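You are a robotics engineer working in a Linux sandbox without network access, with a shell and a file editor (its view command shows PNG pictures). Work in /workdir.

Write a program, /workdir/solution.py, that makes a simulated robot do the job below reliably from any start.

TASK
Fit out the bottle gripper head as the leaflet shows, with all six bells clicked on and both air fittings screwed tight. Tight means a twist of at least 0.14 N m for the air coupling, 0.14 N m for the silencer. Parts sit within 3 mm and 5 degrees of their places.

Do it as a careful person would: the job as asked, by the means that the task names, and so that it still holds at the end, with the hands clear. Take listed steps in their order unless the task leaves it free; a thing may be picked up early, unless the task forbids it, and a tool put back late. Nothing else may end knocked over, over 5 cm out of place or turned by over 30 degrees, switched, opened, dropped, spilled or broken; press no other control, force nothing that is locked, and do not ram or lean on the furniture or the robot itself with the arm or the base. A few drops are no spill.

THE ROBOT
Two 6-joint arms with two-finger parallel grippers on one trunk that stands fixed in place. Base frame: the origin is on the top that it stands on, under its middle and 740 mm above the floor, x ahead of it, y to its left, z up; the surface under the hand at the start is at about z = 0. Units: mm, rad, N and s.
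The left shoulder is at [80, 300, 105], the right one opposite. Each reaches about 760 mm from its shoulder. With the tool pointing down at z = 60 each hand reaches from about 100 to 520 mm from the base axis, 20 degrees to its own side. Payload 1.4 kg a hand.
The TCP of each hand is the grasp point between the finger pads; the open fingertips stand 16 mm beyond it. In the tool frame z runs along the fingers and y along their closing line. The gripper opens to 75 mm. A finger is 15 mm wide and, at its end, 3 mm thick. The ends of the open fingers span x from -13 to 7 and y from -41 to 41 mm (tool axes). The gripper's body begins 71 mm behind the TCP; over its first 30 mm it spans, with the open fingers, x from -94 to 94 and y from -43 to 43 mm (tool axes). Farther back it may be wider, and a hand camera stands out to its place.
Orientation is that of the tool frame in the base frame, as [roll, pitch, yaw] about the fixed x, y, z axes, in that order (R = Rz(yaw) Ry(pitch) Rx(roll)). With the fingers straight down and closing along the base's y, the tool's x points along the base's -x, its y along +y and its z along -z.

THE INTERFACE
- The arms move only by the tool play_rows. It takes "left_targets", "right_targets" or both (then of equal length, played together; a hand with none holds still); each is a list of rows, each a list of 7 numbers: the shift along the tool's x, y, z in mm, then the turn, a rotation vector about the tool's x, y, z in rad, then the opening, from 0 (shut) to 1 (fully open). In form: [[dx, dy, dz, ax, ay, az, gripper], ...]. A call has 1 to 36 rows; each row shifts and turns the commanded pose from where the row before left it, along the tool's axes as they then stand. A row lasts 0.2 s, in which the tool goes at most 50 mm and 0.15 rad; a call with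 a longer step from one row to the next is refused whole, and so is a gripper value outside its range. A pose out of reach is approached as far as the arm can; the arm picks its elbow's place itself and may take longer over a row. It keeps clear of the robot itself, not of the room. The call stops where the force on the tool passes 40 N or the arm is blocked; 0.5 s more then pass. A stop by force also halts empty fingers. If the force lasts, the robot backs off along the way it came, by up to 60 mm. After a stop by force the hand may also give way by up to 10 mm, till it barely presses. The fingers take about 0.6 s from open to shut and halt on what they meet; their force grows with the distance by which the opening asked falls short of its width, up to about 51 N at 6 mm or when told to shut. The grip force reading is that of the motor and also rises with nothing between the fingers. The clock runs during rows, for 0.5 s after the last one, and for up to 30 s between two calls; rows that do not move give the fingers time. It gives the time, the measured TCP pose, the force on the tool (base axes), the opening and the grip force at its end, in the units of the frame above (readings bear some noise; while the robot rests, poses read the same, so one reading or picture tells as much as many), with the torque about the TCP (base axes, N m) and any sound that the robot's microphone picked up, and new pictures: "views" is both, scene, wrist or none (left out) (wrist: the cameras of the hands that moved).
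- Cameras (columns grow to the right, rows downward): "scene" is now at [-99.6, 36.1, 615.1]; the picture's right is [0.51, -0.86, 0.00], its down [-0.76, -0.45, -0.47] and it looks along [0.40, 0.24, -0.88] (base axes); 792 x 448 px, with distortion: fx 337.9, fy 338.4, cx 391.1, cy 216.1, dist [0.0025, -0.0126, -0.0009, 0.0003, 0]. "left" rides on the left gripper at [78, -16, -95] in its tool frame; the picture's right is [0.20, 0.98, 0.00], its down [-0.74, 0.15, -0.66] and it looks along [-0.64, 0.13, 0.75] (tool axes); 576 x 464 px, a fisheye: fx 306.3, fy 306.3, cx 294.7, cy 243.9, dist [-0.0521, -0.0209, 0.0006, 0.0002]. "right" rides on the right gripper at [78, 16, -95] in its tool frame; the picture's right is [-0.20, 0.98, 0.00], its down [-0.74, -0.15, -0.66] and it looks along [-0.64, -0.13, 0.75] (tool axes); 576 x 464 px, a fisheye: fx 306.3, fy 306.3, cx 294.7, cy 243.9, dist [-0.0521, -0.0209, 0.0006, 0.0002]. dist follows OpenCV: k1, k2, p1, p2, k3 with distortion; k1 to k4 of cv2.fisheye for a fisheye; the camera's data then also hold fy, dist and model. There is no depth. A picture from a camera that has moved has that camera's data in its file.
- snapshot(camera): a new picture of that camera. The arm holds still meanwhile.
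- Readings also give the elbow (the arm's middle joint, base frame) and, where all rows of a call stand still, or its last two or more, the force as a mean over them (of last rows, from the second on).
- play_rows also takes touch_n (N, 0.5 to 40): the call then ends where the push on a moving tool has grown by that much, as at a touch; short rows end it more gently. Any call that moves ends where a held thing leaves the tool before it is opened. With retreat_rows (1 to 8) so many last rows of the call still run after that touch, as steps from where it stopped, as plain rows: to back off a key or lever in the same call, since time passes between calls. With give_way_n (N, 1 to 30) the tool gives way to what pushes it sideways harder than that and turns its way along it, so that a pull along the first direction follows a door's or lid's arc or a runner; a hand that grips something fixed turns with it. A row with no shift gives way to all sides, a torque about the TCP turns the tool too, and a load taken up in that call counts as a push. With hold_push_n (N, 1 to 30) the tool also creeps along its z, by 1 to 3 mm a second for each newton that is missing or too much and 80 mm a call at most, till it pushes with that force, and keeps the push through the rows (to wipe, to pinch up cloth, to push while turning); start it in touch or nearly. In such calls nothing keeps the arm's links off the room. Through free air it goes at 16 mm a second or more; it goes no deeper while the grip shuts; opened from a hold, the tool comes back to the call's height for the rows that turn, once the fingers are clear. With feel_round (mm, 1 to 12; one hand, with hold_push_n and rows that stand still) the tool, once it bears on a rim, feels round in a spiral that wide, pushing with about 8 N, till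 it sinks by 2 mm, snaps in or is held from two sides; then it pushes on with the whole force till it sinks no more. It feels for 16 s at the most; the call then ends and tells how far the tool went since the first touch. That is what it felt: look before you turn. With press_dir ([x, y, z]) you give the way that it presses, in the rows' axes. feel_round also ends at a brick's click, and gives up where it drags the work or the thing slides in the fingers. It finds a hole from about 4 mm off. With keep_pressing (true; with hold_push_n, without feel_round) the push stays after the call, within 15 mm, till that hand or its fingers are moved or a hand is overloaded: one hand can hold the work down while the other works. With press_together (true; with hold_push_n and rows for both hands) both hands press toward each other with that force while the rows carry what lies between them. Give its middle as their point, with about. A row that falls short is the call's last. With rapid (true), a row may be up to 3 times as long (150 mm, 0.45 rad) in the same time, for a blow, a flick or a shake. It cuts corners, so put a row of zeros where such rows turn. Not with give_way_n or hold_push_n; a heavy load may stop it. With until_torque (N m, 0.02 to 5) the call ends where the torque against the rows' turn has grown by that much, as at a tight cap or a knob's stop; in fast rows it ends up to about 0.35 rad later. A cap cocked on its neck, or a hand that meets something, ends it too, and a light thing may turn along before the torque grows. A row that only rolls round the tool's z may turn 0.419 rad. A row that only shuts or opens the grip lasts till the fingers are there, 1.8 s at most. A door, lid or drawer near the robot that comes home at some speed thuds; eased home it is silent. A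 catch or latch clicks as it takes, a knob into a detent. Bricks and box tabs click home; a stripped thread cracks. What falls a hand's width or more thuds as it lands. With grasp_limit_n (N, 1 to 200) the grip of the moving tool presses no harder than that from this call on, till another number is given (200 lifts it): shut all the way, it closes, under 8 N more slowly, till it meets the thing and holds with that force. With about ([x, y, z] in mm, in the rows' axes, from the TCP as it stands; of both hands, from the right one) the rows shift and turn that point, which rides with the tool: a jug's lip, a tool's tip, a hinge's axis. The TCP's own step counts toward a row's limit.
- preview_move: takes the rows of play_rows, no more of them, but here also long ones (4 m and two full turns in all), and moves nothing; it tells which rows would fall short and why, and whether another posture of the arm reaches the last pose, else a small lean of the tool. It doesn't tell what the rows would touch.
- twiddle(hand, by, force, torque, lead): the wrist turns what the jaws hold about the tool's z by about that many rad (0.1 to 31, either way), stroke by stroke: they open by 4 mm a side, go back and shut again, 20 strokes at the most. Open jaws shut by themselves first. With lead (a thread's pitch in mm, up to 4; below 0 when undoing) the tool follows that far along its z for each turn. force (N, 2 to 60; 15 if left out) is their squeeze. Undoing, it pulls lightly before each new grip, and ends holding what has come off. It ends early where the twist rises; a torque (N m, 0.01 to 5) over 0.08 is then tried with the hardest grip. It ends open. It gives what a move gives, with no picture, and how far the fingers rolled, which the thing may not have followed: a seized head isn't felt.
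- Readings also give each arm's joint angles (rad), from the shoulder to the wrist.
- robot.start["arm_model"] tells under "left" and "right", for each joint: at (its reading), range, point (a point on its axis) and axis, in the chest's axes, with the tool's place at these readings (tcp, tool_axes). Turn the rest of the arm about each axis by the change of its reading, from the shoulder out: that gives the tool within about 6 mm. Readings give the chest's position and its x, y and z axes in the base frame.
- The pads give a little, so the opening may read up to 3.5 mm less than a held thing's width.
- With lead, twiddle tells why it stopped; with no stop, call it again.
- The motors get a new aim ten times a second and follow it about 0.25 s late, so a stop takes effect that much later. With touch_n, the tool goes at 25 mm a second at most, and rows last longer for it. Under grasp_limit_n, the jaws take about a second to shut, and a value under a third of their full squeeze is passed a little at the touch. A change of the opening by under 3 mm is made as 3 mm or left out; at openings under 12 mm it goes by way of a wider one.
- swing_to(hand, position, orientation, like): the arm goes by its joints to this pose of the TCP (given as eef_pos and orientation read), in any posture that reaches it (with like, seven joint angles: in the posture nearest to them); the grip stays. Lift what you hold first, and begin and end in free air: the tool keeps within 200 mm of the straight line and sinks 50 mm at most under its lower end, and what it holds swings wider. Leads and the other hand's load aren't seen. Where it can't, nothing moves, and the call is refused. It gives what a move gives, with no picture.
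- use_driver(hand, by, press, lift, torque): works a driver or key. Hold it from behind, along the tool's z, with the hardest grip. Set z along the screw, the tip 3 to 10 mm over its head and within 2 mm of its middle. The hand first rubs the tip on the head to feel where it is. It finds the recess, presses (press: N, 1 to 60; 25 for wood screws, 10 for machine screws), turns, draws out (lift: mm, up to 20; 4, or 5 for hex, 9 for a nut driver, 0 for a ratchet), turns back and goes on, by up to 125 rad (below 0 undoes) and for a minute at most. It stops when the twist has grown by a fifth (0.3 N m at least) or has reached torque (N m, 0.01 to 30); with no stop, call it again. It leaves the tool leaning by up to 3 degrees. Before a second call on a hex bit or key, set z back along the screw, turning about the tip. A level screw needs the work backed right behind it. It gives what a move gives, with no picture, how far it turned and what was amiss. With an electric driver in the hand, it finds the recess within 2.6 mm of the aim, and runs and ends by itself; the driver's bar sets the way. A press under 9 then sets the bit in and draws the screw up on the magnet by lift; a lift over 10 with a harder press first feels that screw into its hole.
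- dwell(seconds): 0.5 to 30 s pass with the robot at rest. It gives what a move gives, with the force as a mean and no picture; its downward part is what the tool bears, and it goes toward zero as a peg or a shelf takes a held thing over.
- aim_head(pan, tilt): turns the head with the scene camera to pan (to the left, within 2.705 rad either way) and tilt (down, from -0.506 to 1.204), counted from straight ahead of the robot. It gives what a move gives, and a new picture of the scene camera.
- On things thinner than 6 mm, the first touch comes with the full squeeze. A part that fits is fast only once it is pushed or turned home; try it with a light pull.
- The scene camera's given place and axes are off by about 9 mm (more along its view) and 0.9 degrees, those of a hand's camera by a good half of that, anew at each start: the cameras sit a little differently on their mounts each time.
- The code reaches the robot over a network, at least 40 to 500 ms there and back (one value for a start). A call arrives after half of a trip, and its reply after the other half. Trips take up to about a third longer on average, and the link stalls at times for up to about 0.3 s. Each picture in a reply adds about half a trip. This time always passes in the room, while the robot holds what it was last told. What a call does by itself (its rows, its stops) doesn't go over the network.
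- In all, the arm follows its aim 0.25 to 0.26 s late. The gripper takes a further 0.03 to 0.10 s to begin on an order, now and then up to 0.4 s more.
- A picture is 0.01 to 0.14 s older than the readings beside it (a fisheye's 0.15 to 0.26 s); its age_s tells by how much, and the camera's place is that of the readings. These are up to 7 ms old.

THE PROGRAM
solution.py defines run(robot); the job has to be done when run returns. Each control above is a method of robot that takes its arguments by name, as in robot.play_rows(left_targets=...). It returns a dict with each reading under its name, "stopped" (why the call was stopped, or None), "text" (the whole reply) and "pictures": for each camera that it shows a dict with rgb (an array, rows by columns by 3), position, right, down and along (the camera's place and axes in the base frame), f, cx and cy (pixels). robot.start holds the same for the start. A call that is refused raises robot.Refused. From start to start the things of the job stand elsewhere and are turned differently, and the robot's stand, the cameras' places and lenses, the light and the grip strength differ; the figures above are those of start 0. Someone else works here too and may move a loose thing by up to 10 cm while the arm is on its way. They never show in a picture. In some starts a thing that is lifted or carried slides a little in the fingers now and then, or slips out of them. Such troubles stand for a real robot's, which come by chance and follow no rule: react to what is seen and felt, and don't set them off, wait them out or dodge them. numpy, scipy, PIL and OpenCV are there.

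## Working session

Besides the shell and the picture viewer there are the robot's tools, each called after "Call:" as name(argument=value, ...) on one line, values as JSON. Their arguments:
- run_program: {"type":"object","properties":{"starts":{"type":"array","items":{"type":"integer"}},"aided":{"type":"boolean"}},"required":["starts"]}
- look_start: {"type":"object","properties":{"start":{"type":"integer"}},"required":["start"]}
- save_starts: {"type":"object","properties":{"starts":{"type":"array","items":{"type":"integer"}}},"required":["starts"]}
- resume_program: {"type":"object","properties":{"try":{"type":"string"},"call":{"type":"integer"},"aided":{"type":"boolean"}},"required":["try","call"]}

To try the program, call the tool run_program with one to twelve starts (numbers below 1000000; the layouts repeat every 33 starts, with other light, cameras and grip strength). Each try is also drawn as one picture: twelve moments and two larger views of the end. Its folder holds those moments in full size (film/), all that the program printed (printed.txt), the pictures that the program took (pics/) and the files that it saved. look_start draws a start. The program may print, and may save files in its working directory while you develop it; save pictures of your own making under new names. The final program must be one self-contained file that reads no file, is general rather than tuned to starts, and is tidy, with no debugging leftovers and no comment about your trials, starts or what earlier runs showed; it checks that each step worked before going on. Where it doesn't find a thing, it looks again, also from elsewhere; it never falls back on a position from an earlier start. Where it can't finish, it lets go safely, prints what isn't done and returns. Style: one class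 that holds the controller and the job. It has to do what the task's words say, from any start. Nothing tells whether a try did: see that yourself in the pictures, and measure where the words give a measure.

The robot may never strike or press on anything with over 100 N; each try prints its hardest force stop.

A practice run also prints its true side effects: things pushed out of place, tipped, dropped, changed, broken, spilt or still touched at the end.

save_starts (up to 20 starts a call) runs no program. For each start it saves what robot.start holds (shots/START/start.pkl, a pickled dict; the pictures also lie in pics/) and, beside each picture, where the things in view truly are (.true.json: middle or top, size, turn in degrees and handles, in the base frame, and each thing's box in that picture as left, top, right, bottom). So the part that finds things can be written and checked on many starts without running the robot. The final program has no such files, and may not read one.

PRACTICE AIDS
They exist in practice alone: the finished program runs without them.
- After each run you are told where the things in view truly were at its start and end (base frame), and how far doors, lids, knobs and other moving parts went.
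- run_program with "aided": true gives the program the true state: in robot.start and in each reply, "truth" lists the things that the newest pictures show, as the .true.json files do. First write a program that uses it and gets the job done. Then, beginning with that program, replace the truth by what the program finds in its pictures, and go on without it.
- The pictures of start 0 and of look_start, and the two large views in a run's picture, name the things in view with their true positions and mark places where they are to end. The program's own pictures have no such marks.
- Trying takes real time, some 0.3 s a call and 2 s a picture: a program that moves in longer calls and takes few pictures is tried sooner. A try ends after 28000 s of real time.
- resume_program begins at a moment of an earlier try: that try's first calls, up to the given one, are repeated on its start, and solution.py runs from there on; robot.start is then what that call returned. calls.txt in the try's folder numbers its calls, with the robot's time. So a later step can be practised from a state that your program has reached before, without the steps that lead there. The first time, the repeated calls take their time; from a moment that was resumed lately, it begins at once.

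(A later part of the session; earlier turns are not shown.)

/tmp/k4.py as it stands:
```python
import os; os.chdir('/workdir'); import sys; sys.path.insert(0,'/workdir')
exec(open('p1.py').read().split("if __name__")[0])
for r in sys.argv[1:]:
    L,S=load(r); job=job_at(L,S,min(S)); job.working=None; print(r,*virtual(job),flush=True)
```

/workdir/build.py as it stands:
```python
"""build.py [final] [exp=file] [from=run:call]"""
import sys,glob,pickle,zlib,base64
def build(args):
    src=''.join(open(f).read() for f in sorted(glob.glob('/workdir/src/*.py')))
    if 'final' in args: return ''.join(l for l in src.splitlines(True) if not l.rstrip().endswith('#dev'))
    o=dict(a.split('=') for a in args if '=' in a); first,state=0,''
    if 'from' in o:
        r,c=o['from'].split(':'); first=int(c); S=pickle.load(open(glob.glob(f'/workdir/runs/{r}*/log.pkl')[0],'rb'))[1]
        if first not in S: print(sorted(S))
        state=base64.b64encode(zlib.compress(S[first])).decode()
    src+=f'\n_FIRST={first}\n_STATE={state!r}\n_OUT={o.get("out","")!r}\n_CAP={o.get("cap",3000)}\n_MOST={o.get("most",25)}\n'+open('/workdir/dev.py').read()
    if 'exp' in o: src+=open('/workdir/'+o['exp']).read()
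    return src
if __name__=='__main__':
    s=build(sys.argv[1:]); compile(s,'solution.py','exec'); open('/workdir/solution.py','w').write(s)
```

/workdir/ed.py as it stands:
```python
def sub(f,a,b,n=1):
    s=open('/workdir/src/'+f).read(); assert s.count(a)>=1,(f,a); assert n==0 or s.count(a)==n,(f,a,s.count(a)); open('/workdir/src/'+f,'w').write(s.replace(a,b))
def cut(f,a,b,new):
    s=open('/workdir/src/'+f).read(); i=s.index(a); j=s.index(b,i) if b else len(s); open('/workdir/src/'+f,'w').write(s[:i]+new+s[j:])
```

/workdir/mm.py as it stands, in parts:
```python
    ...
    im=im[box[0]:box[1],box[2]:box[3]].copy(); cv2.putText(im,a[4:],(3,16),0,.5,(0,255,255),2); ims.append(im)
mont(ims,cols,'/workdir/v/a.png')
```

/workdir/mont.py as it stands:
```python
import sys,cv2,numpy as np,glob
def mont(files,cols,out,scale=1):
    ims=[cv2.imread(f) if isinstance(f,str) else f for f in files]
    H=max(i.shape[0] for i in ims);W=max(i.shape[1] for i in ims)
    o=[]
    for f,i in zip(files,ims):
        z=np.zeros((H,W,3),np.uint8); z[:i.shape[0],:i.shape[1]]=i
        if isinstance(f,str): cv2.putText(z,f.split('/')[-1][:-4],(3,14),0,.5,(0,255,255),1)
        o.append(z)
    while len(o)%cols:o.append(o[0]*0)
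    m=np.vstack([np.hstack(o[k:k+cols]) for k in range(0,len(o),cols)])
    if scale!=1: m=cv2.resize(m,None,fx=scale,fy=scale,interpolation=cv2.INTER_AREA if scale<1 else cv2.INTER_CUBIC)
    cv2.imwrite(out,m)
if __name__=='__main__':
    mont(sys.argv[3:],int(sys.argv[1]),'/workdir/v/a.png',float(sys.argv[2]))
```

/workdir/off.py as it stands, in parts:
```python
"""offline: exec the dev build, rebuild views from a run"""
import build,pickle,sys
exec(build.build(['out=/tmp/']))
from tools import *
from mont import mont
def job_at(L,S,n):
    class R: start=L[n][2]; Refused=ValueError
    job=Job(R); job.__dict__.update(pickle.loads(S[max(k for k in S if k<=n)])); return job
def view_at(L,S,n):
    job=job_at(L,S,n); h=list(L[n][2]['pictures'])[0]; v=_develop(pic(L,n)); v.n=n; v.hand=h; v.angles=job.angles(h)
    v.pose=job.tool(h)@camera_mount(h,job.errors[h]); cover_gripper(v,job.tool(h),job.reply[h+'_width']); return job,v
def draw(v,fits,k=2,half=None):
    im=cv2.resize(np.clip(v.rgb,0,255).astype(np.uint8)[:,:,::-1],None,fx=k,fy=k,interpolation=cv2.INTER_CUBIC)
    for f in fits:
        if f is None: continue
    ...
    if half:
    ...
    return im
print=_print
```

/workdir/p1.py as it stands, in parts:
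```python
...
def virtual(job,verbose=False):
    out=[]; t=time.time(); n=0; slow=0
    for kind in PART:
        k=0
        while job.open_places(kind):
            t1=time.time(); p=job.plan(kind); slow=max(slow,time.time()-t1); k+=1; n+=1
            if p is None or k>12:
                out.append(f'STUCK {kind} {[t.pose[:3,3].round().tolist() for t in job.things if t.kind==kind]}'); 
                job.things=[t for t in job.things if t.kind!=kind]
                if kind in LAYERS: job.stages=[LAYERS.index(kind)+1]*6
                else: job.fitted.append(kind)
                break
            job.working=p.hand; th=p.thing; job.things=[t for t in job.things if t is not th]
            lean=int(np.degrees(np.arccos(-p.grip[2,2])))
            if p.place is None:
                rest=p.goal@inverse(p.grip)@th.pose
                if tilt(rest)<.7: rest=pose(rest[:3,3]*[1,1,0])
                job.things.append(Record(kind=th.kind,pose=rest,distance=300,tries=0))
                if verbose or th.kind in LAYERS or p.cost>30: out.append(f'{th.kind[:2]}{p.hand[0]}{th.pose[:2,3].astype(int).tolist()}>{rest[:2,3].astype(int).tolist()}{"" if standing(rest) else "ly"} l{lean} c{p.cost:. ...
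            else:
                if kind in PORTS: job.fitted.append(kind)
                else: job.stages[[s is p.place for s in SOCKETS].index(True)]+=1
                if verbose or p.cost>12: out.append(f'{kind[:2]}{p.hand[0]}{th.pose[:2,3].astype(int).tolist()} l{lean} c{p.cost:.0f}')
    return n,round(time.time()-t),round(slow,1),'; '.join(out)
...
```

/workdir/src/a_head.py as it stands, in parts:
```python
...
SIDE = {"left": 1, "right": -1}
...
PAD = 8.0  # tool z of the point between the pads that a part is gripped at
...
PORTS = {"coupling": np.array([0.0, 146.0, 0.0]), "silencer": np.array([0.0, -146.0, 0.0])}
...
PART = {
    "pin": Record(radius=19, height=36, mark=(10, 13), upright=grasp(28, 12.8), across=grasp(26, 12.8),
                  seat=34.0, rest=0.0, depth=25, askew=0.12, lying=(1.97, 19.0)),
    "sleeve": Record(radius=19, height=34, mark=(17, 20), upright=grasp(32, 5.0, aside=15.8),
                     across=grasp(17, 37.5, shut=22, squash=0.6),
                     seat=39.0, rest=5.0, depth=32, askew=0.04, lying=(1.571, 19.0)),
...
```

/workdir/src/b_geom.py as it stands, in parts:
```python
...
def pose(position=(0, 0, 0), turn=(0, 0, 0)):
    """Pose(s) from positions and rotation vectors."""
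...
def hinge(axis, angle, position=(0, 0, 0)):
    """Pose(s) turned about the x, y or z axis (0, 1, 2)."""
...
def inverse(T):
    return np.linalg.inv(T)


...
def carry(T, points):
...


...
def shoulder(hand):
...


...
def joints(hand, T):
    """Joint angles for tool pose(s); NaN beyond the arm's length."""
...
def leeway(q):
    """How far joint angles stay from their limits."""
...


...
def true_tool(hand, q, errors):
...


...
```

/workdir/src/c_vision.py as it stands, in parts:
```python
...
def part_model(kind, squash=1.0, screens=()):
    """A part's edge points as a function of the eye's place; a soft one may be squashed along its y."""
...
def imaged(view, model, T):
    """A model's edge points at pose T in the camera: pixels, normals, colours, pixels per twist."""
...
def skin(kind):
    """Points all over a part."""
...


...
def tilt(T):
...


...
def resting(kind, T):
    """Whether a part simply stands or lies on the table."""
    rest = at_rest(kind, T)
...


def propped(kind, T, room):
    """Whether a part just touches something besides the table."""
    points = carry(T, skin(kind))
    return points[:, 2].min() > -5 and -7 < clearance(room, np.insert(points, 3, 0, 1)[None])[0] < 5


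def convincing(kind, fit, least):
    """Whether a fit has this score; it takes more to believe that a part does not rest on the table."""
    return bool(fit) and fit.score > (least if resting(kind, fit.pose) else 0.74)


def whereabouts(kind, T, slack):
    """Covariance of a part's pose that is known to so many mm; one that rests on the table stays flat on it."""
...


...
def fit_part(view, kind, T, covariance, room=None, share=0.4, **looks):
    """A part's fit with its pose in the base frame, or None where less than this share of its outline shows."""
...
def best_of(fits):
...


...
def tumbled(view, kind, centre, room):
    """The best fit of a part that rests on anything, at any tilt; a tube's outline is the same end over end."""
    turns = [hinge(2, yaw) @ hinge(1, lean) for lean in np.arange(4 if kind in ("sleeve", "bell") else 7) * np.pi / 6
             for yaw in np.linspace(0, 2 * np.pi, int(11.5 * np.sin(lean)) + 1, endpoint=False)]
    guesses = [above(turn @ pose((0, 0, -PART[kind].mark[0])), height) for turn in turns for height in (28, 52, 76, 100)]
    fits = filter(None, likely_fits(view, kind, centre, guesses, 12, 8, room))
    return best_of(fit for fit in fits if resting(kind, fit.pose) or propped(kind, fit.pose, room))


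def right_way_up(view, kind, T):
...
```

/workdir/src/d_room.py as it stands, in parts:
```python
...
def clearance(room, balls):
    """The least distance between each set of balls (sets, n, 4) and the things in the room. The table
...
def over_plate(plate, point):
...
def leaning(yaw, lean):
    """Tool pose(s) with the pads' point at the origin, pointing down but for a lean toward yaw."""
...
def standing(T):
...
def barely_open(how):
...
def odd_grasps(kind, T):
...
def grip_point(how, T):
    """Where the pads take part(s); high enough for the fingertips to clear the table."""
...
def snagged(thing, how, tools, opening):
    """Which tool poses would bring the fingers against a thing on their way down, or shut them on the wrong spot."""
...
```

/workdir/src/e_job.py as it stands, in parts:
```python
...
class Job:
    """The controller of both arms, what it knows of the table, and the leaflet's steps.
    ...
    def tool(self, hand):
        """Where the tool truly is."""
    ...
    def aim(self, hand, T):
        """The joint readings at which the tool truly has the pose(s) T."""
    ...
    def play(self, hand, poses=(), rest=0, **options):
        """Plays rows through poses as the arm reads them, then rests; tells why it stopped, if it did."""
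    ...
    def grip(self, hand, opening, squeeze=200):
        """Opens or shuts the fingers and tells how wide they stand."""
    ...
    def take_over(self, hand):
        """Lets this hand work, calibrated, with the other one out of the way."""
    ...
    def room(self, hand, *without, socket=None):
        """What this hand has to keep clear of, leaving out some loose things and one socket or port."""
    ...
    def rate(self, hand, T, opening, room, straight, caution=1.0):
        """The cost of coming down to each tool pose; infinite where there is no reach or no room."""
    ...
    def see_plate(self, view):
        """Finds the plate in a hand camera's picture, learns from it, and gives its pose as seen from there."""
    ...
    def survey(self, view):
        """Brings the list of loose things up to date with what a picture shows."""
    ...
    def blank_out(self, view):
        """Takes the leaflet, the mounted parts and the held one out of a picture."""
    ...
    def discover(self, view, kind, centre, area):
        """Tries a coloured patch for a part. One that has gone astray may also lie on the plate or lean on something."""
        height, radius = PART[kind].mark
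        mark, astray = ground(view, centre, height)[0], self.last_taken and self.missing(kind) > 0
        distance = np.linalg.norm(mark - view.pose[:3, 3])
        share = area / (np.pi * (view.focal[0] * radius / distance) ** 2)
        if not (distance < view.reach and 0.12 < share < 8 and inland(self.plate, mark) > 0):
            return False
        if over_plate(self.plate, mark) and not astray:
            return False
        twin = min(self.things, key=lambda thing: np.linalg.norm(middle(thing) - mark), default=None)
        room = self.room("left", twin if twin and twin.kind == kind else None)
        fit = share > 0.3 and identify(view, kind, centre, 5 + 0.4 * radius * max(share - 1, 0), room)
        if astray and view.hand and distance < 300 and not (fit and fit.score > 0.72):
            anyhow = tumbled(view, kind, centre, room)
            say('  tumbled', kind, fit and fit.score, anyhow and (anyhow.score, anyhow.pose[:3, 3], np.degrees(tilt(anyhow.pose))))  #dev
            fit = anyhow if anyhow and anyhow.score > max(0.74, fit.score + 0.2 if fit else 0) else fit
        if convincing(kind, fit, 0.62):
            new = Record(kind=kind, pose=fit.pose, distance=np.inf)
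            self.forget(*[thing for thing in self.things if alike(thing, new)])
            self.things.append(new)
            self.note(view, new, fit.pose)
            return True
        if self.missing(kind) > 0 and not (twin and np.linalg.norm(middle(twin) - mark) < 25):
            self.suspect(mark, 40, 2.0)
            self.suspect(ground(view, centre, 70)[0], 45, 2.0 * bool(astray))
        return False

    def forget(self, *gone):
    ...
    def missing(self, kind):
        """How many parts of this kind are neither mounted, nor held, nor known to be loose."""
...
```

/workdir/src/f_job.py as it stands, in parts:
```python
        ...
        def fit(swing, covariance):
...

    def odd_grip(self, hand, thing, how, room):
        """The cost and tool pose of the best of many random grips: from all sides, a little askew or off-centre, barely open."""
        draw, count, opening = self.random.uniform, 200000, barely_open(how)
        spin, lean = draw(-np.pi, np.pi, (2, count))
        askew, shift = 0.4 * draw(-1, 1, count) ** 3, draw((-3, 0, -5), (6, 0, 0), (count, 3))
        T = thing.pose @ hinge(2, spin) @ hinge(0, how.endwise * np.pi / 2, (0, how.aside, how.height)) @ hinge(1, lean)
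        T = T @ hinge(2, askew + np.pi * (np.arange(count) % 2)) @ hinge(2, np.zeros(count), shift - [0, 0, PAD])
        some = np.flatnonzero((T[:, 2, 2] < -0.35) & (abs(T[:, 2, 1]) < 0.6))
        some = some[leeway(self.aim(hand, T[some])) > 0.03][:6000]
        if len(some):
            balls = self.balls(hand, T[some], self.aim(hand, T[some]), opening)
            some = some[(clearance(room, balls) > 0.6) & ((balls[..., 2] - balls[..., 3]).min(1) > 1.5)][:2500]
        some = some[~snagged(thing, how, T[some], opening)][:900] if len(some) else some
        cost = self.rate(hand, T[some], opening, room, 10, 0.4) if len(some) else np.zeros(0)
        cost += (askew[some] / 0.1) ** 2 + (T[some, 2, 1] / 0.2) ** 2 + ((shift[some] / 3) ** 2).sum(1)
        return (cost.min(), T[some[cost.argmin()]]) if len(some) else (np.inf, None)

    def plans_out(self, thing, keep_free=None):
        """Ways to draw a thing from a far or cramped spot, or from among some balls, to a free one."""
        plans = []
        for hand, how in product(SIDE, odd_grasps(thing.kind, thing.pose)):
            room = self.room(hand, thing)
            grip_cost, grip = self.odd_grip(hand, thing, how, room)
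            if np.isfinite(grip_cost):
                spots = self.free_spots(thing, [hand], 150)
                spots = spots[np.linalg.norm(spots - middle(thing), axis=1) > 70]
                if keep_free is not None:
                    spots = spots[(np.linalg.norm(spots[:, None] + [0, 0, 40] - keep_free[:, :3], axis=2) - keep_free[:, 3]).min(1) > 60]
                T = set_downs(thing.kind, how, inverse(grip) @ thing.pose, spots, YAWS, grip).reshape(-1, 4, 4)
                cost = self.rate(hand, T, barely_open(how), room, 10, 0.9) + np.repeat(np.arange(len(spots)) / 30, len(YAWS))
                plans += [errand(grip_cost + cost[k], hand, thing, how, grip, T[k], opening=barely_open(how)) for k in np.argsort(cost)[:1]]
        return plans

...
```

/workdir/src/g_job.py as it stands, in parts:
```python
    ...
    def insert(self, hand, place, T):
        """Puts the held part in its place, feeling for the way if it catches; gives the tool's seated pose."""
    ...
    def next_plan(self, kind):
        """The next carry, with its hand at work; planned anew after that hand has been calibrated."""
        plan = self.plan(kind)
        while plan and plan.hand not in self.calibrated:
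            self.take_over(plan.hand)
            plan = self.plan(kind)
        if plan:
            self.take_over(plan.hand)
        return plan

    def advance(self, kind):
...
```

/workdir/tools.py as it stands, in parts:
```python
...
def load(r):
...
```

```bash
cd /workdir; sed -i 's/,distance=300,tries=0/,distance=300/' p1.py; L=($(cat /tmp/lay.txt)); (python3 /tmp/k4.py ${L[@]:0:16} > /tmp/o1.txt 2>&1 &); timeout 560 python3 /tmp/k4.py ${L[@]:16} 021_start11 022_start24 > /tmp/o2.txt 2>&1; sleep 5; cat /tmp/o1.txt /tmp/o2.txt | cut -c1-260
```

```text
023_start33 25 12 1.3 pir[630, -46]>[250, 21] l46 c11; slr[311, -226]>[200, -28] l9 c3; sil[468, 248]>[221, 644]ly l0 c59
023_start34 25 13 1.6 pir[570, -585]>[210, -558] l38 c6; ber[614, -21]>[235, -608] l46 c9; cor[218, 101]>[268, -594]ly l9 c55
023_start35 26 15 1.8 pir[580, -79]>[261, 46] l29 c7; pir[628, -13]>[261, 46] l46 c12; slr[535, 0]>[212, -3] l29 c7; sil[182, 442]>[221, 645]ly l0 c59
021_start3 23 10 1.0 cor[420, 7]>[432, -426]ly l9 c63
021_start4 23 9 1.0 sil[420, 147]>[443, 299]ly l0 c59
018_start5 25 16 5.2 pir[358, -130]>[413, -289] l43 c21; slr[645, -254]>[463, -289] l38 c5; col[421, 265]>[381, 415]ly l0 c56
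018_start6 24 14 5.1 pir[354, -125]>[420, -283] l43 c21; col[424, 33]>[385, 370]ly l11 c58
023_start40 26 19 3.0 pir[676, -229]>[387, -485] l46 c9; pir[723, -168]>[387, -450] l51 c13; slr[622, -427]>[352, -449] l38 c5; STUCK sleeve [[782.0, -429.0, -0.0]]; sil[330, 282]>[243, -2]ly l29 c63
018_start8 27 16 1.5 pir[542, -218]>[184, -85] l20 c4; pir[608, -17]>[208, -35] l38 c10; slr[386, -204]>[208, -10] l9 c3; bel[577, 598]>[244, 615] l38 c6; sil[320, 443]>[357, 537]ly l11 c70
021_start9 27 18 7.2 slr[616, -607]>[406, -485] l46 c8; bel[396, 289]>[186, -8] l9 c3; bel[176, 258]>[186, -8] l0 c3; bel[551, 153]>[186, -8] l20 c5
021_start10 24 18 9.4 slr[670, -357]>[438, -286] l38 c7
018_start12 25 19 7.6 bel[454, 176]>[462, 207]ly l9 c61; bel[462, 207]>[171, 132] l38 c10
021_start13 24 13 2.0 bel[589, 76]>[205, 43] l38 c8; sil[534, -5]>[291, 0]ly l29 c64
021_start14 24 11 1.0 pir[324, -323]>[200, -64] l9 c3; sil[283, 529]>[397, 474]ly l0 c59
021_start15 27 17 5.8 pir[364, -261]>[179, -90] l9 c3; slr[394, -361]>[204, -65] l9 c3; bel[565, 545]>[328, 484] l38 c5; col[238, 567]>[412, 475]ly l0 c59
021_start16 24 13 1.0 cor[117, 137]>[435, -221]ly l0 c59; sil[435, 207]>[459, 313]ly l0 c59
022_start17 25 20 8.1 slr[615, -206]>[200, -65] l29 c7; col[316, 525]>[409, 476]ly l0 c59
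023_start51 28 22 7.0 slr[521, -714]>[271, -628] l46 c8; bel[595, 26]>[217, 21] l38 c6; bel[356, 205]>[414, 122]ly l0 c61; bel[414, 122]>[248, 100] l38 c10; cor[460, -305]>[279, -613]ly l0 c56
023_start52 27 19 5.8 pil[303, 76]>[289, 568] l0 c17; sll[633, 1]>[264, 618] l46 c10; slr[152, 267]>[214, -6] l46 c20; bel[492, 767]>[239, 593] l46 c9; col[394, 433]>[251, -28]ly l0 c59
022_start20 25 12 1.6 slr[448, -767]>[262, -650] l38 c5; slr[580, -629]>[262, -650] l38 c6; bel[510, 147]>[227, 23] l20 c4
023_start54 28 19 2.5 pir[581, -545]>[423, -506] l38 c5; pir[647, -241]>[423, -506] l38 c5; pir[689, -354]>[423, -506] l46 c8; slr[735, -426]>[424, -435] l54 c16; bel[-118, 86]>[196, 78] l0 c1; cor[-65, -126]>[454, -421]ly l0 c56
023_start55 31 30 3.2 pir[635, -273]>[341, -467] l38 c5; pir[746, -168]>[412, -361] l60 c48; pir[684, -62]>[412, -397] l52 c14; slr[753, -269]>[412, -361] l59 c40; slr[711, -335]>[412, -361] l52 c12; slr[692, -436]>[412, -361] l51 c11; ber[29, -124]>[391, -483
022_start23 22 9 0.8 
022_start25 26 15 2.4 pil[524, -63]>[244, -10] l38 c5; pir[260, -265]>[219, -35] l9 c3; col[217, 475]>[229, 650]ly l0 c56; sil[478, 395]>[284, 608]ly l9 c59
022_start26 24 11 1.2 slr[463, -102]>[196, -84] l9 c3; sil[419, 349]>[408, 445]ly l9 c55
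021_start27 26 20 7.1 pir[591, -578]>[396, -479] l38 c6; pir[221, -255]>[296, -579] l34 c24; bel[225, 339]>[174, 96] l9 c3; sir[431, -161]>[382, -486]ly l0 c58
023_start61 26 13 1.0 slr[569, -154]>[198, -50] l29 c3; slr[644, -136]>[198, -50] l38 c9; col[407, 245]>[201, 621]ly l0 c60; sil[291, 490]>[324, 543]ly l0 c59
023_start62 25 15 4.6 pir[166, -333]>[370, -449] l35 c44; bel[354, 278]>[346, 75] l9 c4; col[110, 153]>[385, 223]ly l11 c65
022_start30 24 12 0.9 pir[660, -220]>[328, -157] l38 c6; col[161, 388]>[395, 344]ly l0 c55
023_start64 24 14 1.9 bel[215, 269]>[188, 72] l9 c4; cor[293, 19]>[374, -535]ly l0 c55
023_start65 24 10 1.1 pir[635, -405]>[228, -600] l38 c5; col[622, 217]>[475, 237]ly l38 c66
021_start11 24 10 0.9 col[440, 429]>[446, 327]ly l0 c59; sil[226, 379]>[404, 262]ly l9 c56
022_start24 26 12 1.5 pir[634, -453]>[400, -542] l38 c6; pir[626, -543]>[75, -666] l46 c8; bel[187, 270]>[176, 108] l11 c5; col[438, 268]>[457, 194]ly l9 c62
```

```bash
cd /workdir; grep -h start55 /tmp/o2.txt | cut -c230-600; cat > /tmp/b2.py <<'EOF'
import os; os.environ['OMP_NUM_THREADS']=os.environ['OPENBLAS_NUM_THREADS']='1'
os.chdir('/workdir'); import sys; sys.path.insert(0,'/workdir')
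exec(open('off.py').read())
import time
def dbg(self,hand,thing,how,room):
        draw, count, opening = self.random.uniform, 200000, barely_open(how)
        spin, lean = draw(-np.pi, np.pi, (2, count))
        askew, shift = 0.4 * draw(-1, 1, count) ** 3, draw((-3, 0, -5), (6, 0, 0), (count, 3))
        T = thing.pose @ hinge(2, spin) @ hinge(0, how.endwise * np.pi / 2, (0, how.aside, how.height)) @ hinge(1, lean)
        T = T @ hinge(2, askew + np.pi * (np.arange(count) % 2)) @ hinge(2, np.zeros(count), shift - [0, 0, PAD])
        some = np.flatnonzero((T[:, 2, 2] < -0.35) & (abs(T[:, 2, 1]) < 0.6)); o=[len(some)]
        some = some[leeway(self.aim(hand, T[some])) > 0.03][:6000]; o.append(len(some))
        if len(some):
            balls = self.balls(hand, T[some], self.aim(hand, T[some]), opening)
            some = some[(clearance(room, balls) > 0.6) & ((balls[..., 2] - balls[..., 3]).min(1) > 1.5)][:2500]
        o.append(len(some))
        some = some[~snagged(thing, how, T[some], opening)][:900] if len(some) else some
        o.append(len(some))
        cost = self.rate(hand, T[some], opening, room, 10, 0.4) if len(some) else np.zeros(0)
        o.append(np.isfinite(cost).sum()); 
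        if o[1]: print(hand,how.height,how.width,o,cost.min() if len(cost) else '', np.degrees(np.arccos(-T[some[cost.argmin()],2,2])) if len(cost) else '')
if __name__=='__main__':
  for run,kind,at in (('023_start40','sleeve',(782,-429)),('022_start7','sleeve',(782,-429)),('023_start55','sleeve',(753,-269)),('023_start55','pin',(746,-168))):
    L,S=load(run); job=job_at(L,S,min(S))
    th=min([t for t in job.things if t.kind==kind],key=lambda t:np.linalg.norm(t.pose[:2,3]-at)); job.things=[t for t in job.things if t is th or (t.kind not in('pin',kind))]
    print(run,th.pose[:3,3],th.distance,job.calibrated)
    for hand in SIDE:
        for how in odd_grasps(kind,th.pose): dbg(job,hand,th,how,job.room(hand,th))
EOF
python3 /tmp/b2.py; grep -hE 'sleeve right cost .*\[ ?7[0-9][0-9]' runs/022_start7/say.txt runs/023_start55/say.txt | head
```

```text
1 c11; ber[29, -124]>[391, -483] l35 c12; bel[-128, 24]>[-219, 137] l46 c16; sil[273, 186]>[267, 159]ly l0 c59
023_start40 [ 782.2  -428.75   -0.2 ] 1139.9702997122934 []
right 32 5.0 [76881, 231, 0, 0, np.int64(0)]  
right 2 5.0 [77365, 293, 0, 0, np.int64(0)]  
022_start7 [ 782.36 -416.3    -0.09] 1133.4781087144324 []
right 32 5.0 [76875, 271, 0, 0, np.int64(0)]  
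right 2 5.0 [77365, 343, 0, 0, np.int64(0)]  
023_start55 [ 753.87 -269.76   -0.04] 1083.5732914003288 ['right']
right 32 5.0 [76759, 778, 10, 4, np.int64(4)] 10.938868712215946 60.30234275103416
right 2 5.0 [77050, 964, 0, 0, np.int64(0)]  
023_start55 [ 746.99 -168.32   -0.12] 1059.125281298419 ['right']
right 28 12.8 [77056, 695, 3, 1, np.int64(1)] 16.09144771610081 60.082804810716716
right 2.1 37.7 [77220, 789, 0, 0, np.int64(0)]  
[300] sleeve right cost 33.8 [ 790. -418.   -0.] 0 -> [ 374. -453.   38.] lean 60 t 417.3
[280] sleeve right cost 28.8 [ 755. -270.   -1.] 0 -> [ 403. -377.   37.] lean 59 t 455.4
[317] sleeve right cost 12.0 [ 711. -334.   -1.] 0 -> [ 401. -374.   36.] lean 51 t 512.4
```

```bash
cd /workdir; cat > /tmp/e.py <<'EOF'
from ed import *
cut('f_job.py','    def odd_grip','    def plans_out','''    def odd_grip(self, hand, thing, how, room):
        """The cost and tool pose of the best of many random grips: from any side, a little askew or off-centre, barely open."""
        draw, count, opening = self.random.uniform, 40000, barely_open(how)
        turns, flips = draw(-np.pi, np.pi, (count, 2)), np.pi * (np.arange(count) % 2)
        for margin in 0.0, 0.03:
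            askew, shift = 0.4 * draw(-1, 1, count) ** 3, draw((-3, 0, -3), (6, 0, 0), (count, 3))
            T = thing.pose @ hinge(2, turns[:, 0]) @ hinge(0, how.endwise * np.pi / 2, (0, how.aside, how.height))
            T = T @ hinge(1, turns[:, 1]) @ hinge(2, flips + askew) @ hinge(2, 0 * flips, shift - [0, 0, PAD])
            T[:, 2, 3] += (lift := draw(0, 3, count))
            some = np.flatnonzero((T[:, 2, 2] < -0.35) & (abs(T[:, 2, 1]) < 0.6))
            some = some[leeway(self.aim(hand, T[some])) > margin][:7000]
            if not len(some):
                return np.inf, None
            again = self.random.choice(some, count)
            turns, flips = turns[again] + draw(-0.1, 0.1, (count, 2)), flips[again]
        balls = self.balls(hand, T[some], self.aim(hand, T[some]), opening)
        some = some[(clearance(room, balls) > 0.6) & (balls[..., 2].min(1) > 3)][:2500]
        some = some[~snagged(thing, how, T[some], opening)][:900]
        cost = self.rate(hand, T[some], opening, room, 10, 0.4)
        cost += (askew[some] / 0.1) ** 2 + (T[some, 2, 1] / 0.2) ** 2 + lift[some] / 2 + ((shift[some] / 3) ** 2).sum(1)
        return (cost.min(), T[some[cost.argmin()]]) if len(some) else (np.inf, None)

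''')
EOF
PYTHONPATH=. python3 /tmp/e.py; cat > /tmp/b2.py <<'EOF'
import os; os.environ['OMP_NUM_THREADS']=os.environ['OPENBLAS_NUM_THREADS']='1'
os.chdir('/workdir'); import sys; sys.path.insert(0,'/workdir')
exec(open('off.py').read())
import time
for run,kind,at in (('023_start40','sleeve',(782,-429)),('022_start7','sleeve',(782,-429)),('023_start55','sleeve',(753,-269)),('023_start55','pin',(746,-168)),('023_start62','pin',(166,-333)),('021_start27','pin',(221,-255))):
    L,S=load(run); job=job_at(L,S,min(S))
    th=min([t for t in job.things if t.kind==kind],key=lambda t:np.linalg.norm(t.pose[:2,3]-at)); job.things=[t for t in job.things if t is th or (t.kind not in('pin',kind))]
    print(run,th.pose[:3,3],th.distance,job.calibrated)
    for hand in SIDE:
        for how in odd_grasps(kind,th.pose):
            t=time.time(); c,T=job.odd_grip(hand,th,how,job.room(hand,th))
            if np.isfinite(c): print('  ',hand,how.height,how.width,'%.1f'%c,np.degrees(np.arccos(-T[2,2])).round(),T[:3,3]-th.pose[:3,3],'%.1fs'%(time.time()-t))
EOF
python3 /tmp/b2.py; python3 -V
```

```text
023_start40 [ 782.2  -428.75   -0.2 ] 1139.9702997122934 []
022_start7 [ 782.36 -416.3    -0.09] 1133.4781087144324 []
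023_start55 [ 753.87 -269.76   -0.04] 1083.5732914003288 ['right']
   right 32 5.0 23.6 59.0 [-10.13 -14.38  39.52] 0.3s
023_start55 [ 746.99 -168.32   -0.12] 1059.125281298419 ['right']
   right 28 12.8 66.8 62.0 [-9.08  0.78 35.39] 0.4s
023_start62 [ 166.01 -333.87   -1.12] 298.9465264353842 ['right']
   right 28 12.8 43.9 7.0 [-3.79 -3.52 38.22] 0.9s
021_start27 [ 221.52 -255.98   -0.17] 290.24091791437974 ['right']
   left 28 12.8 34.9 39.0 [-9.88  5.16 35.52] 0.7s
   right 28 12.8 23.5 25.0 [-9.19  3.7  38.34] 0.8s
Python 3.13.15
```

```bash
cd /workdir; cat > /tmp/b3.py <<'EOF'
import os; os.environ['OMP_NUM_THREADS']=os.environ['OPENBLAS_NUM_THREADS']='1'
os.chdir('/workdir'); import sys; sys.path.insert(0,'/workdir')
exec(open('off.py').read())
L,S=load('022_start7'); job=job_at(L,S,300); hand='right'
th=min([t for t in job.things if t.kind=='sleeve'],key=lambda t:np.linalg.norm(t.pose[:2,3]-(790,-418))); how=PART['sleeve'].upright
print(th.pose[:3,3],job.errors[hand][:9]*np.r_[[57.3]*6,1,1,1])
self=job; room=job.room(hand,th); thing=th
draw, count, point = self.random.uniform, 100000, grip_point(how, thing.pose)
yaw = np.arctan2(*(point - shoulder(hand))[1::-1]) + 2.3 * draw(-1, 1, count) ** 3
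roll, lift, shift = 0.65 * draw(-1, 1, count) ** 3, draw(0, 3, count), draw((-3, 0, -3), (6, 0, 0), (count, 3))
T = leaning(yaw, draw(0.1 if how.aside else -0.8, 1.2, count)) @ hinge(2, roll, (0, SIDE[hand] * how.aside, 0)) @ pose(shift)
T[:, :3, 3] += point + np.outer(lift, (0, 0, 1))
q = self.aim(hand, T); some = np.flatnonzero(leeway(q) > 0.03); print(len(some))
b=self.balls(hand, T[some], q[some], 23); some = some[clearance(room, b) > 0.6]; print(len(some))
cost = self.rate(hand, T[some], barely_open(how), room, 10, 0.4); sn=snagged(th,how,T[some],23)
print(np.isfinite(cost).sum(),sn.sum())
for k in np.argsort(cost+(roll[some]/.12)**2)[:6]: print(cost[k].round(1),roll[some][k].round(2),lift[some][k].round(1),shift[some][k],sn[k],np.degrees(np.arccos(-T[some[k],2,2])).round())
for i in range(3): print(job.odd_grip(hand,th,how,room)[0])
for n in range(300,318):
    if L[n][1].get('grasp_limit_n'): job.reply=L[n][2]; print(n,L[n][2]['right_width'],np.degrees(np.arccos(-job.tool(hand)[2,2])),job.tool(hand)[:3,3])
EOF
python3 /tmp/b3.py; awk -F'[][]' '$2>=300 && $2<=325' runs/022_start7/say.txt | cut -c1-140
```

```text
[ 789.52 -417.61   -0.4 ] [  0.16   0.16  -0.4    5.78  -0.53  -1.03  18.2  -10.68  -8.14]
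6839
442
354 73
13.3 0.33 2.5 [-2.5   0.   -2.09] False 61.0
13.2 0.36 0.4 [-0.63  0.   -2.59] False 60.0
14.7 0.34 3.0 [-0.61  0.   -2.65] False 61.0
10.9 0.42 1.5 [-1.86  0.   -2.21] False 61.0
10.8 0.43 1.9 [ 3.61  0.   -2.38] False 59.0
10.7 0.44 2.6 [-2.92  0.   -2.94] False 61.0
29.49794826772439
31.856825961657798
30.785601119470446
309 4.1 61.00080153572379 [ 774.66 -428.31   42.13]
317 23.1 60.821847858017136 [ 375.79 -453.39   38.86]
[300]   sits (0.81, array([ 0.24, -0.  ,  0.01, -0.36, -0.82, -0.  ]))
[300] sleeve right cost 33.8 [ 790. -418.   -0.] 0 -> [ 374. -453.   38.] lean 60 t 417.3
[304]   pick (0.96, array([-2.16,  2.12,  0.37]))
[309]   grip 4.1 59.6 [-1.61  1.1  -1.63]
[314]   held [0.07, 0.21, 0.16, 0.23, 0.22, 0.24, 0.16, 0.22, 0.24, 0.22, 0.14] [ -3.83   0.76 -14.85  -1.4   -7.2    2.65]
[316]    down off [ 0.8  0.7 -2.1] [-0.2  0.   0.1] F [-0.3, -0.6, 1.5] Mz 0.05 w 4.1 60.3  
[318] sleeve right cost -7.0 [ 392. -441.    0.] 0 -> [-41.26  82.52   0.  ] lean 9 t 446.2
[322]   pick (0.86, array([7.71, 6.99, 0.11]))
[325]   grip 4.2 60.1 [-0.56  0.09  0.46]
```

```bash
cd /workdir; cat > /tmp/e.py <<'EOF'
from ed import *
sub('f_job.py','askew, shift = 0.4 * draw','askew, shift = 0.6 * draw')
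sub('f_job.py','(askew[some] / 0.1) ** 2 + (T[some, 2, 1] / 0.2) ** 2','(askew[some] / 0.13) ** 2 + (T[some, 2, 1] / 0.3) ** 2')
sub('f_job.py','''            askew, shift = 0.6 * draw(-1, 1, count) ** 3, draw((-3, 0, -3), (6, 0, 0), (count, 3))
''','''            askew, lift, shift = 0.6 * draw(-1, 1, count) ** 3, draw(0, 3, count), draw((-3, 0, -3), (6, 0, 0), (count, 3))
''')
sub('f_job.py','(lift := draw(0, 3, count))','lift')
sub('g_job.py','''        """The next carry, with its hand at work; planned anew after that hand has been calibrated."""
        plan = self.plan(kind)
        while plan and plan.hand not in self.calibrated:
            self.take_over(plan.hand)
            plan = self.plan(kind)
        if plan:
            self.take_over(plan.hand)
        return plan
''','''        """The next carry, with its hand at work; it is planned anew after a hand has been calibrated."""
        while True:
            plan = self.plan(kind)
            hands = [plan.hand] if plan else [hand for hand in SIDE if hand not in self.calibrated]
            fresh = any(hand not in self.calibrated for hand in hands)
            for hand in hands:
                self.take_over(hand)
            if not fresh:
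                return plan
''')
EOF
PYTHONPATH=. python3 /tmp/e.py; cat > /tmp/b4.py <<'EOF'
import os; os.environ['OMP_NUM_THREADS']=os.environ['OPENBLAS_NUM_THREADS']='1'
os.chdir('/workdir'); import sys; sys.path.insert(0,'/workdir')
exec(open('off.py').read())
import time
say=lambda *a: None
def show(job,p):
    if p is None: return 'none'
    return '%s c%.0f w%.0f lean %d -> %s'%(p.hand,p.cost,p.how.width,np.degrees(np.arccos(-p.grip[2,2])),p.place if p.place is not None else (p.goal[:3,3].round(),int(np.degrees(tilt(p.goal@inverse(p.grip)@p.thing.pose)))))
for a in sys.argv[1:]:
    run,kind,lo,hi=a.split(':'); L,S=load(run); print(run)
    for n in range(int(lo),int(hi)+1):
        if n not in L or not L[n][2]['pictures'] or 'scene' in L[n][2]['pictures']: continue
        job,v=view_at(L,S,n); job.held=None; job.working=v.hand; job.last_taken=True
        job.things=[t for t in job.things if t.kind!=kind or standing(t.pose) and t.pose[2,3]<8]
        while job.missing(kind)<1: job.forget(min([t for t in job.things if t.kind==kind],key=lambda t:np.linalg.norm((t.pose-v.pose)[:3,3])))
        job.see_plate(v); t=time.time(); job.survey(v); t=time.time()-t
        odd=[t for t in job.things if t.kind==kind and not (standing(t.pose) and t.pose[2,3]<8)]
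        out=[]
        for th in odd:
            f=fit_part(v,kind,th.pose,whereabouts(kind,th.pose,3),job.room('left',th))
            keep=job.things; job.things=[x for x in keep if x.kind!=kind or x is th]; t1=time.time()
            out.append('%s t%d s%.2f %s %.0fs'%(th.pose[:3,3].round(),np.degrees(tilt(th.pose)),f.score if f else 0,show(job,job.plan(kind)),time.time()-t1)); job.things=keep
        print('  ',n,'%.0fs'%t,*out,flush=True)
EOF
(python3 /tmp/b4.py 023_start33:pin:175:184 023_start52:pin:150:176 023_start35:pin:115:140 > /tmp/o1.txt 2>&1 &) ; python3 /tmp/b4.py 023_start61:pin:96:98 023_start61:pin:113:122 023_start65:pin:93:98 023_start34:pin:55:62 023_start34:pin:246:256 023_start40:pin:148:160 > /tmp/o2.txt 2>&1; sleep 20; cat /tmp/o1.txt /tmp/o2.txt
```

```text
023_start33
   179 0s
   181 0s
   183 0s
023_start52
   155 1s [316. -67.  23.] t108 s0.80 left c7 w13 lean 29 -> (array([269., 541.,  38.]), 43) 2s
   157 0s [313. -79.  19.] t112 s0.77 left c8 w13 lean 38 -> (array([271., 539.,  39.]), 38) 2s
   160 2s [304. 162.  46.] t63 s0.61 left c8 w4 lean 28 -> (array([281., 536.,  41.]), 63) 12s
   164 1s
   176 1s
023_start35
   120 0s
   123 0s
   125 1s [288. 240.  63.] t147 s0.89 left c6 w38 lean 25 -> (array([247.,  15.,  40.]), 147) 6s
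   127 1s [289. 240.  61.] t147 s0.86 left c7 w38 lean 18 -> (array([252.,  10.,  43.]), 147) 7s
   131 1s [289. 239.  62.] t146 s0.87 left c7 w38 lean 14 -> (array([261.,   7.,  40.]), 146) 6s
   135 1s [288. 237.  63.] t147 s0.76 left c4 w38 lean 17 -> (array([261.,   9.,  40.]), 147) 6s
023_start61
   98 1s [ 400. -129.   18.] t112 s0.87 right c59 w13 lean 9 -> (array([374., -96.,  21.]), 112) 2s
023_start61
   117 0s
   119 1s [ 400. -132.   17.] t112 s0.97 right c59 w13 lean 9 -> (array([ 374., -121.,   22.]), 112) 1s
   122 1s [302. 138.  32.] t0 s1.00 left c-7 w13 lean 9 -> [-41.26 -82.52   0.  ] 0s
023_start65
   98 1s [352. -66.  65.] t38 s0.95 right c2 w13 lean 20 -> (array([ 280., -451.,   35.]), 7) 2s [417. -48.  18.] t112 s0.96 right c1 w38 lean 17 -> (array([ 284., -436.,   26.]), 112) 7s
023_start34
   60 0s
   62 1s [ 357. -245.   64.] t149 s0.85 right c17 w38 lean 11 -> (array([ 224., -608.,   45.]), 149) 6s
023_start34
   252 1s [ 355. -252.   58.] t120 s0.83 right c14 w4 lean 37 -> (array([ 206., -641.,   44.]), 120) 9s
   254 2s
   256 1s
023_start40
   154 0s [ 744. -208.   18.] t112 s0.85 right c29 w38 lean 38 -> (array([ 372., -476.,   29.]), 112) 3s
   156 0s
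   159 0s
```

```bash
cd /workdir; cat > /tmp/b5.py <<'EOF'
import os; os.environ['OMP_NUM_THREADS']=os.environ['OPENBLAS_NUM_THREADS']='1'
os.chdir('/workdir'); import sys; sys.path.insert(0,'/workdir')
exec(open('off.py').read())
say=lambda *a: None
ims=[]
for a in sys.argv[1:]:
    run,kind,n=a.split(':'); n=int(n); L,S=load(run)
    job,v=view_at(L,S,n); job.held=None; job.working=v.hand; job.last_taken=True
    job.things=[t for t in job.things if t.kind!=kind or standing(t.pose) and t.pose[2,3]<8]
    while job.missing(kind)<1: job.forget(min([t for t in job.things if t.kind==kind],key=lambda t:np.linalg.norm((t.pose-v.pose)[:3,3])))
    job.see_plate(v); job.survey(v)
    odd=[t for t in job.things if t.kind==kind and not (standing(t.pose) and t.pose[2,3]<8)]
    fits=[]
    for th in odd:
        uv=imaged(v,part_model(kind),inverse(v.pose)@th.pose)[0]; fits.append(Record(uv=uv,hits=np.ones(len(uv),bool)))
    im=draw(v,fits,2,200) if fits else cv2.resize(draw(v,[],1),(400,400))
    cv2.putText(im,a[4:],(3,16),0,.5,(0,255,255),2); ims.append(im)
mont(ims,3,'/workdir/v/a.png')
EOF
rm -f v/a.png; python3 /tmp/b5.py 023_start52:pin:160 023_start52:pin:164 023_start34:pin:62 023_start34:pin:252 023_start34:pin:256 023_start35:pin:127
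```

```text
(no output)
```

View /workdir/v/a.png

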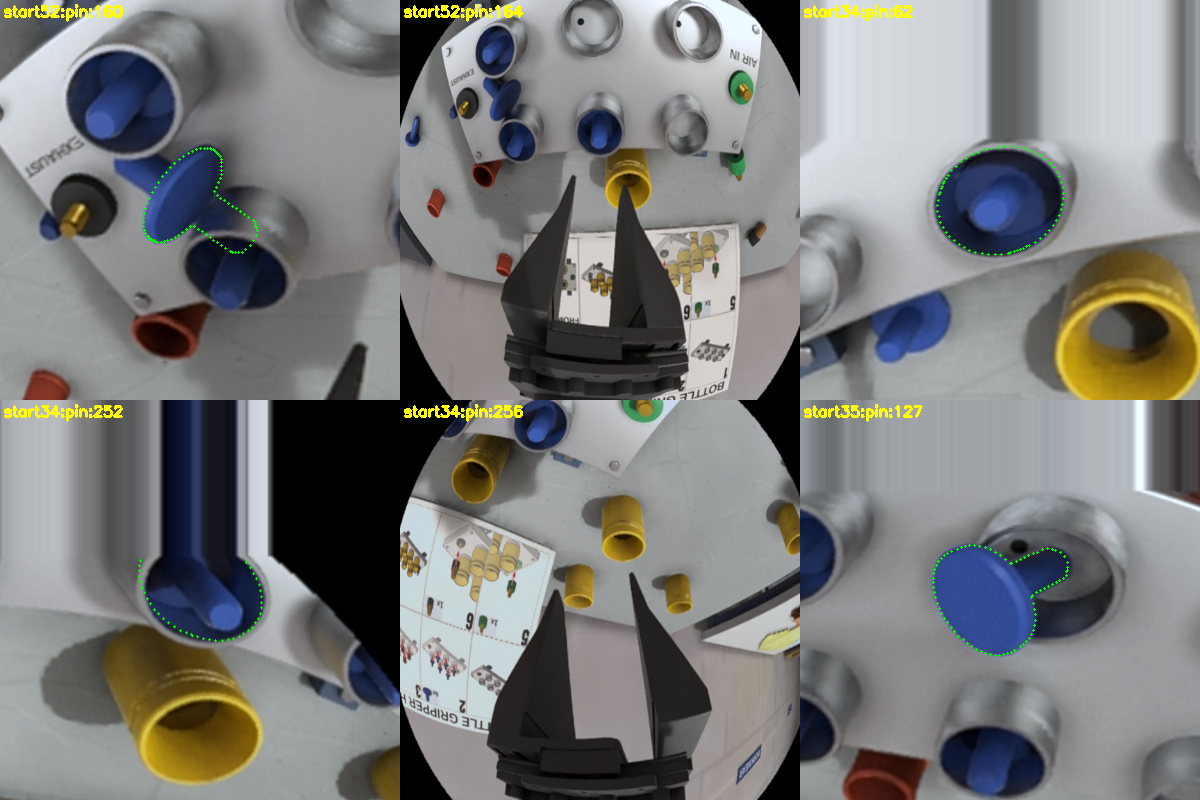

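```bash
cd /workdir; cat > /tmp/b6.py <<'EOF'
import os; os.environ['OMP_NUM_THREADS']=os.environ['OPENBLAS_NUM_THREADS']='1'
os.chdir('/workdir'); import sys; sys.path.insert(0,'/workdir')
exec(open('off.py').read())
say=lambda *a: None
_lf=likely_fits; ims=[]
def likely_fits(view,kind,centre,guesses,count,slack,room):
    r=_lf(view,kind,centre,guesses,count,slack,room)
    if count>5:
        print('blob',centre.round())
        for f in sorted(filter(None,r),key=lambda f:-f.score)[:8]:
            p=carry(f.pose,skin(kind)); print('   %.2f'%f.score,f.count,f.pose[:3,3].round(),int(np.degrees(tilt(f.pose))),int(np.degrees(np.arctan2(*f.pose[1::-1,2]))),'gap %.1f'%clearance(room,np.insert(p,3,0,1)[None])[0])
    return r
for a in sys.argv[1:]:
    run,kind,n=a.split(':'); n=int(n); L,S=load(run); print(a)
    job,v=view_at(L,S,n); job.held=None; job.working=v.hand; job.last_taken=True
    job.things=[t for t in job.things if t.kind!=kind or standing(t.pose) and t.pose[2,3]<8]
    while job.missing(kind)<1: job.forget(min([t for t in job.things if t.kind==kind],key=lambda t:np.linalg.norm((t.pose-v.pose)[:3,3])))
    job.see_plate(v); job.survey(v); job.blank_out(v)
    im=np.clip(v.rgb,0,255).astype(np.uint8)[:,:,::-1].copy(); im[~v.free]//=2; im[v.patches[kind]]=(255,255,0); ims.append(im)
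mont(ims,2,'/workdir/v/a.png')
EOF
rm -f v/a.png; python3 /tmp/b6.py 023_start52:pin:160 023_start52:pin:164
```

```text
023_start52:pin:160
blob [157. 126.]
   0.93 45 [304. 162.  46.] 63 55 gap -3.9
   0.84 77 [308. 166.  48.] 112 -128 gap -5.0
   0.70 83 [309. 164.  46.] 73 -174 gap -5.5
   0.64 42 [323. 145.  27.] 65 169 gap -23.2
blob [139. 116.]
   0.53 87 [305. 171.  53.] 76 -170 gap -14.8
   0.51 88 [306. 169.  51.] 73 -171 gap -14.9
   0.47 51 [252. 185.  68.] 93 -63 gap -5.1
   0.39 72 [290. 191.  77.] 107 -137 gap -7.2
   0.37 59 [276. 185.  83.] 145 1 gap -5.1
   0.25 67 [282. 183.  74.] 115 157 gap -1.4
   0.22 81 [284. 181.  71.] 32 -157 gap 1.1
023_start52:pin:164
blob [141. 113.]
   0.75 44 [316. 154.  31.] 67 -170 gap -19.9
   0.70 80 [307. 166.  47.] 112 -128 gap -5.9
   0.59 78 [309. 164.  44.] 62 -173 gap -6.5
   0.48 88 [290. 160.  37.] 31 8 gap -5.5
   0.44 77 [287. 169.  50.] 89 -32 gap -3.0
   0.32 91 [299. 144.  47.] 109 82 gap -5.4
```

View /workdir/v/a.png

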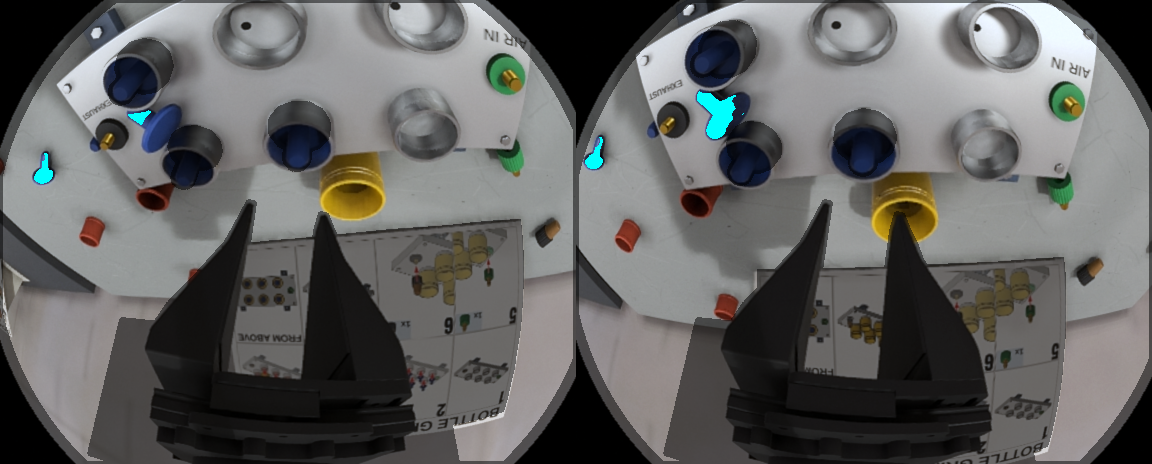

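```bash
cd /workdir; cat > /tmp/e.py <<'EOF'
from ed import *
sub('c_vision.py','''    fits = filter(None, likely_fits(view, kind, centre, guesses, 12, 8, room))
    return best_of(fit for fit in fits if resting(kind, fit.pose) or propped(kind, fit.pose, room))
''','''    fits = filter(None, likely_fits(view, kind, centre, guesses, 12, 8, room))
    fits = [fit for fit in fits if resting(kind, fit.pose) or propped(kind, fit.pose, room)]
    return max(fits, key=lambda fit: fit.count * (fit.score - 0.5), default=None)
''')
sub('c_vision.py','else 0.74)','else 0.68)')
sub('c_vision.py','and -7 < clearance','and -8 < clearance')
sub('e_job.py','anyhow.score > max(0.74, fit.score + 0.2 if fit else 0)','anyhow.score > max(0.68, fit.score + 0.15 if fit else 0)')
EOF
PYTHONPATH=. python3 /tmp/e.py; cat > x12.py <<'EOF'

_rng = np.random.default_rng(int(_tm.time() * 1e6) % 2 ** 31 + _os.getpid())
_pick, _play, _look = Job.pick, Job.play, Job.look
_DROP = [None]; _LEFT = {'pin': 0, 'sleeve': 0, 'bell': 0, 'coupling': 0, 'silencer': 0}
_LEFT.update([{'pin': 3, 'bell': 1}, {'sleeve': 3, 'coupling': 1}, {'bell': 3, 'silencer': 1}, {'pin': 1, 'sleeve': 1, 'bell': 1}][int(_rng.integers(4))])
def _pick2(self, plan):
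    _pick(self, plan)
    _DROP[0] = True if self.held and _LEFT[self.held.kind] and plan.place is not None and (self.held.kind in PORTS or _rng.uniform() < 0.5) else None
def _look2(self, hand):
    _DROP[0] = None
    return _look(self, hand)
def _play2(self, hand, poses=(), rest=0, **options):
    if _DROP[0] is not None and self.held and not options and len(poses):
        true = true_tool(hand, joints(hand, np.array(poses)), self.errors[hand])
        ks = [k for k in range(len(poses)) if over_plate(self.plate, true[k, :3, 3])]
        if ks:
            k, _DROP[0] = int(_rng.choice(ks)) + 1, None; _LEFT[self.held.kind] -= 1
            _play(self, hand, poses[:k]); keep = self.opening[hand]
            self.grip(hand, self.held.how.width + (9 if self.held.how.aside else 14)); self.play(hand, rest=2); self.grip(hand, keep)
            say('  DROPPED', self.held.kind, self.tool(hand)[:3, 3].round(), carry(inverse(self.plate), self.tool(hand)[:3, 3]).round())
            self.reply['stopped'] = 'injected drop'
            return 'injected drop'
    return _play(self, hand, poses, rest, **options)
Job.pick, Job.play, Job.look = _pick2, _play2, _look2
EOF
python3 build.py exp=x12.py cap=2400 most=14; python3 /tmp/b4.py 023_start52:pin:160:176 023_start33:pin:183:183
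```

```text
023_start52
   160 1s [308. 166.  48.] t112 s0.93 left c6 w4 lean 22 -> (array([284., 582.,  39.]), 112) 12s
   164 1s [307. 166.  47.] t112 s0.77 left c7 w4 lean 25 -> (array([281., 580.,  43.]), 112) 9s
   176 1s [306. 166.  49.] t112 s0.69 left c6 w4 lean 26 -> (array([283., 580.,  43.]), 112) 12s
023_start33
   183 0s
```

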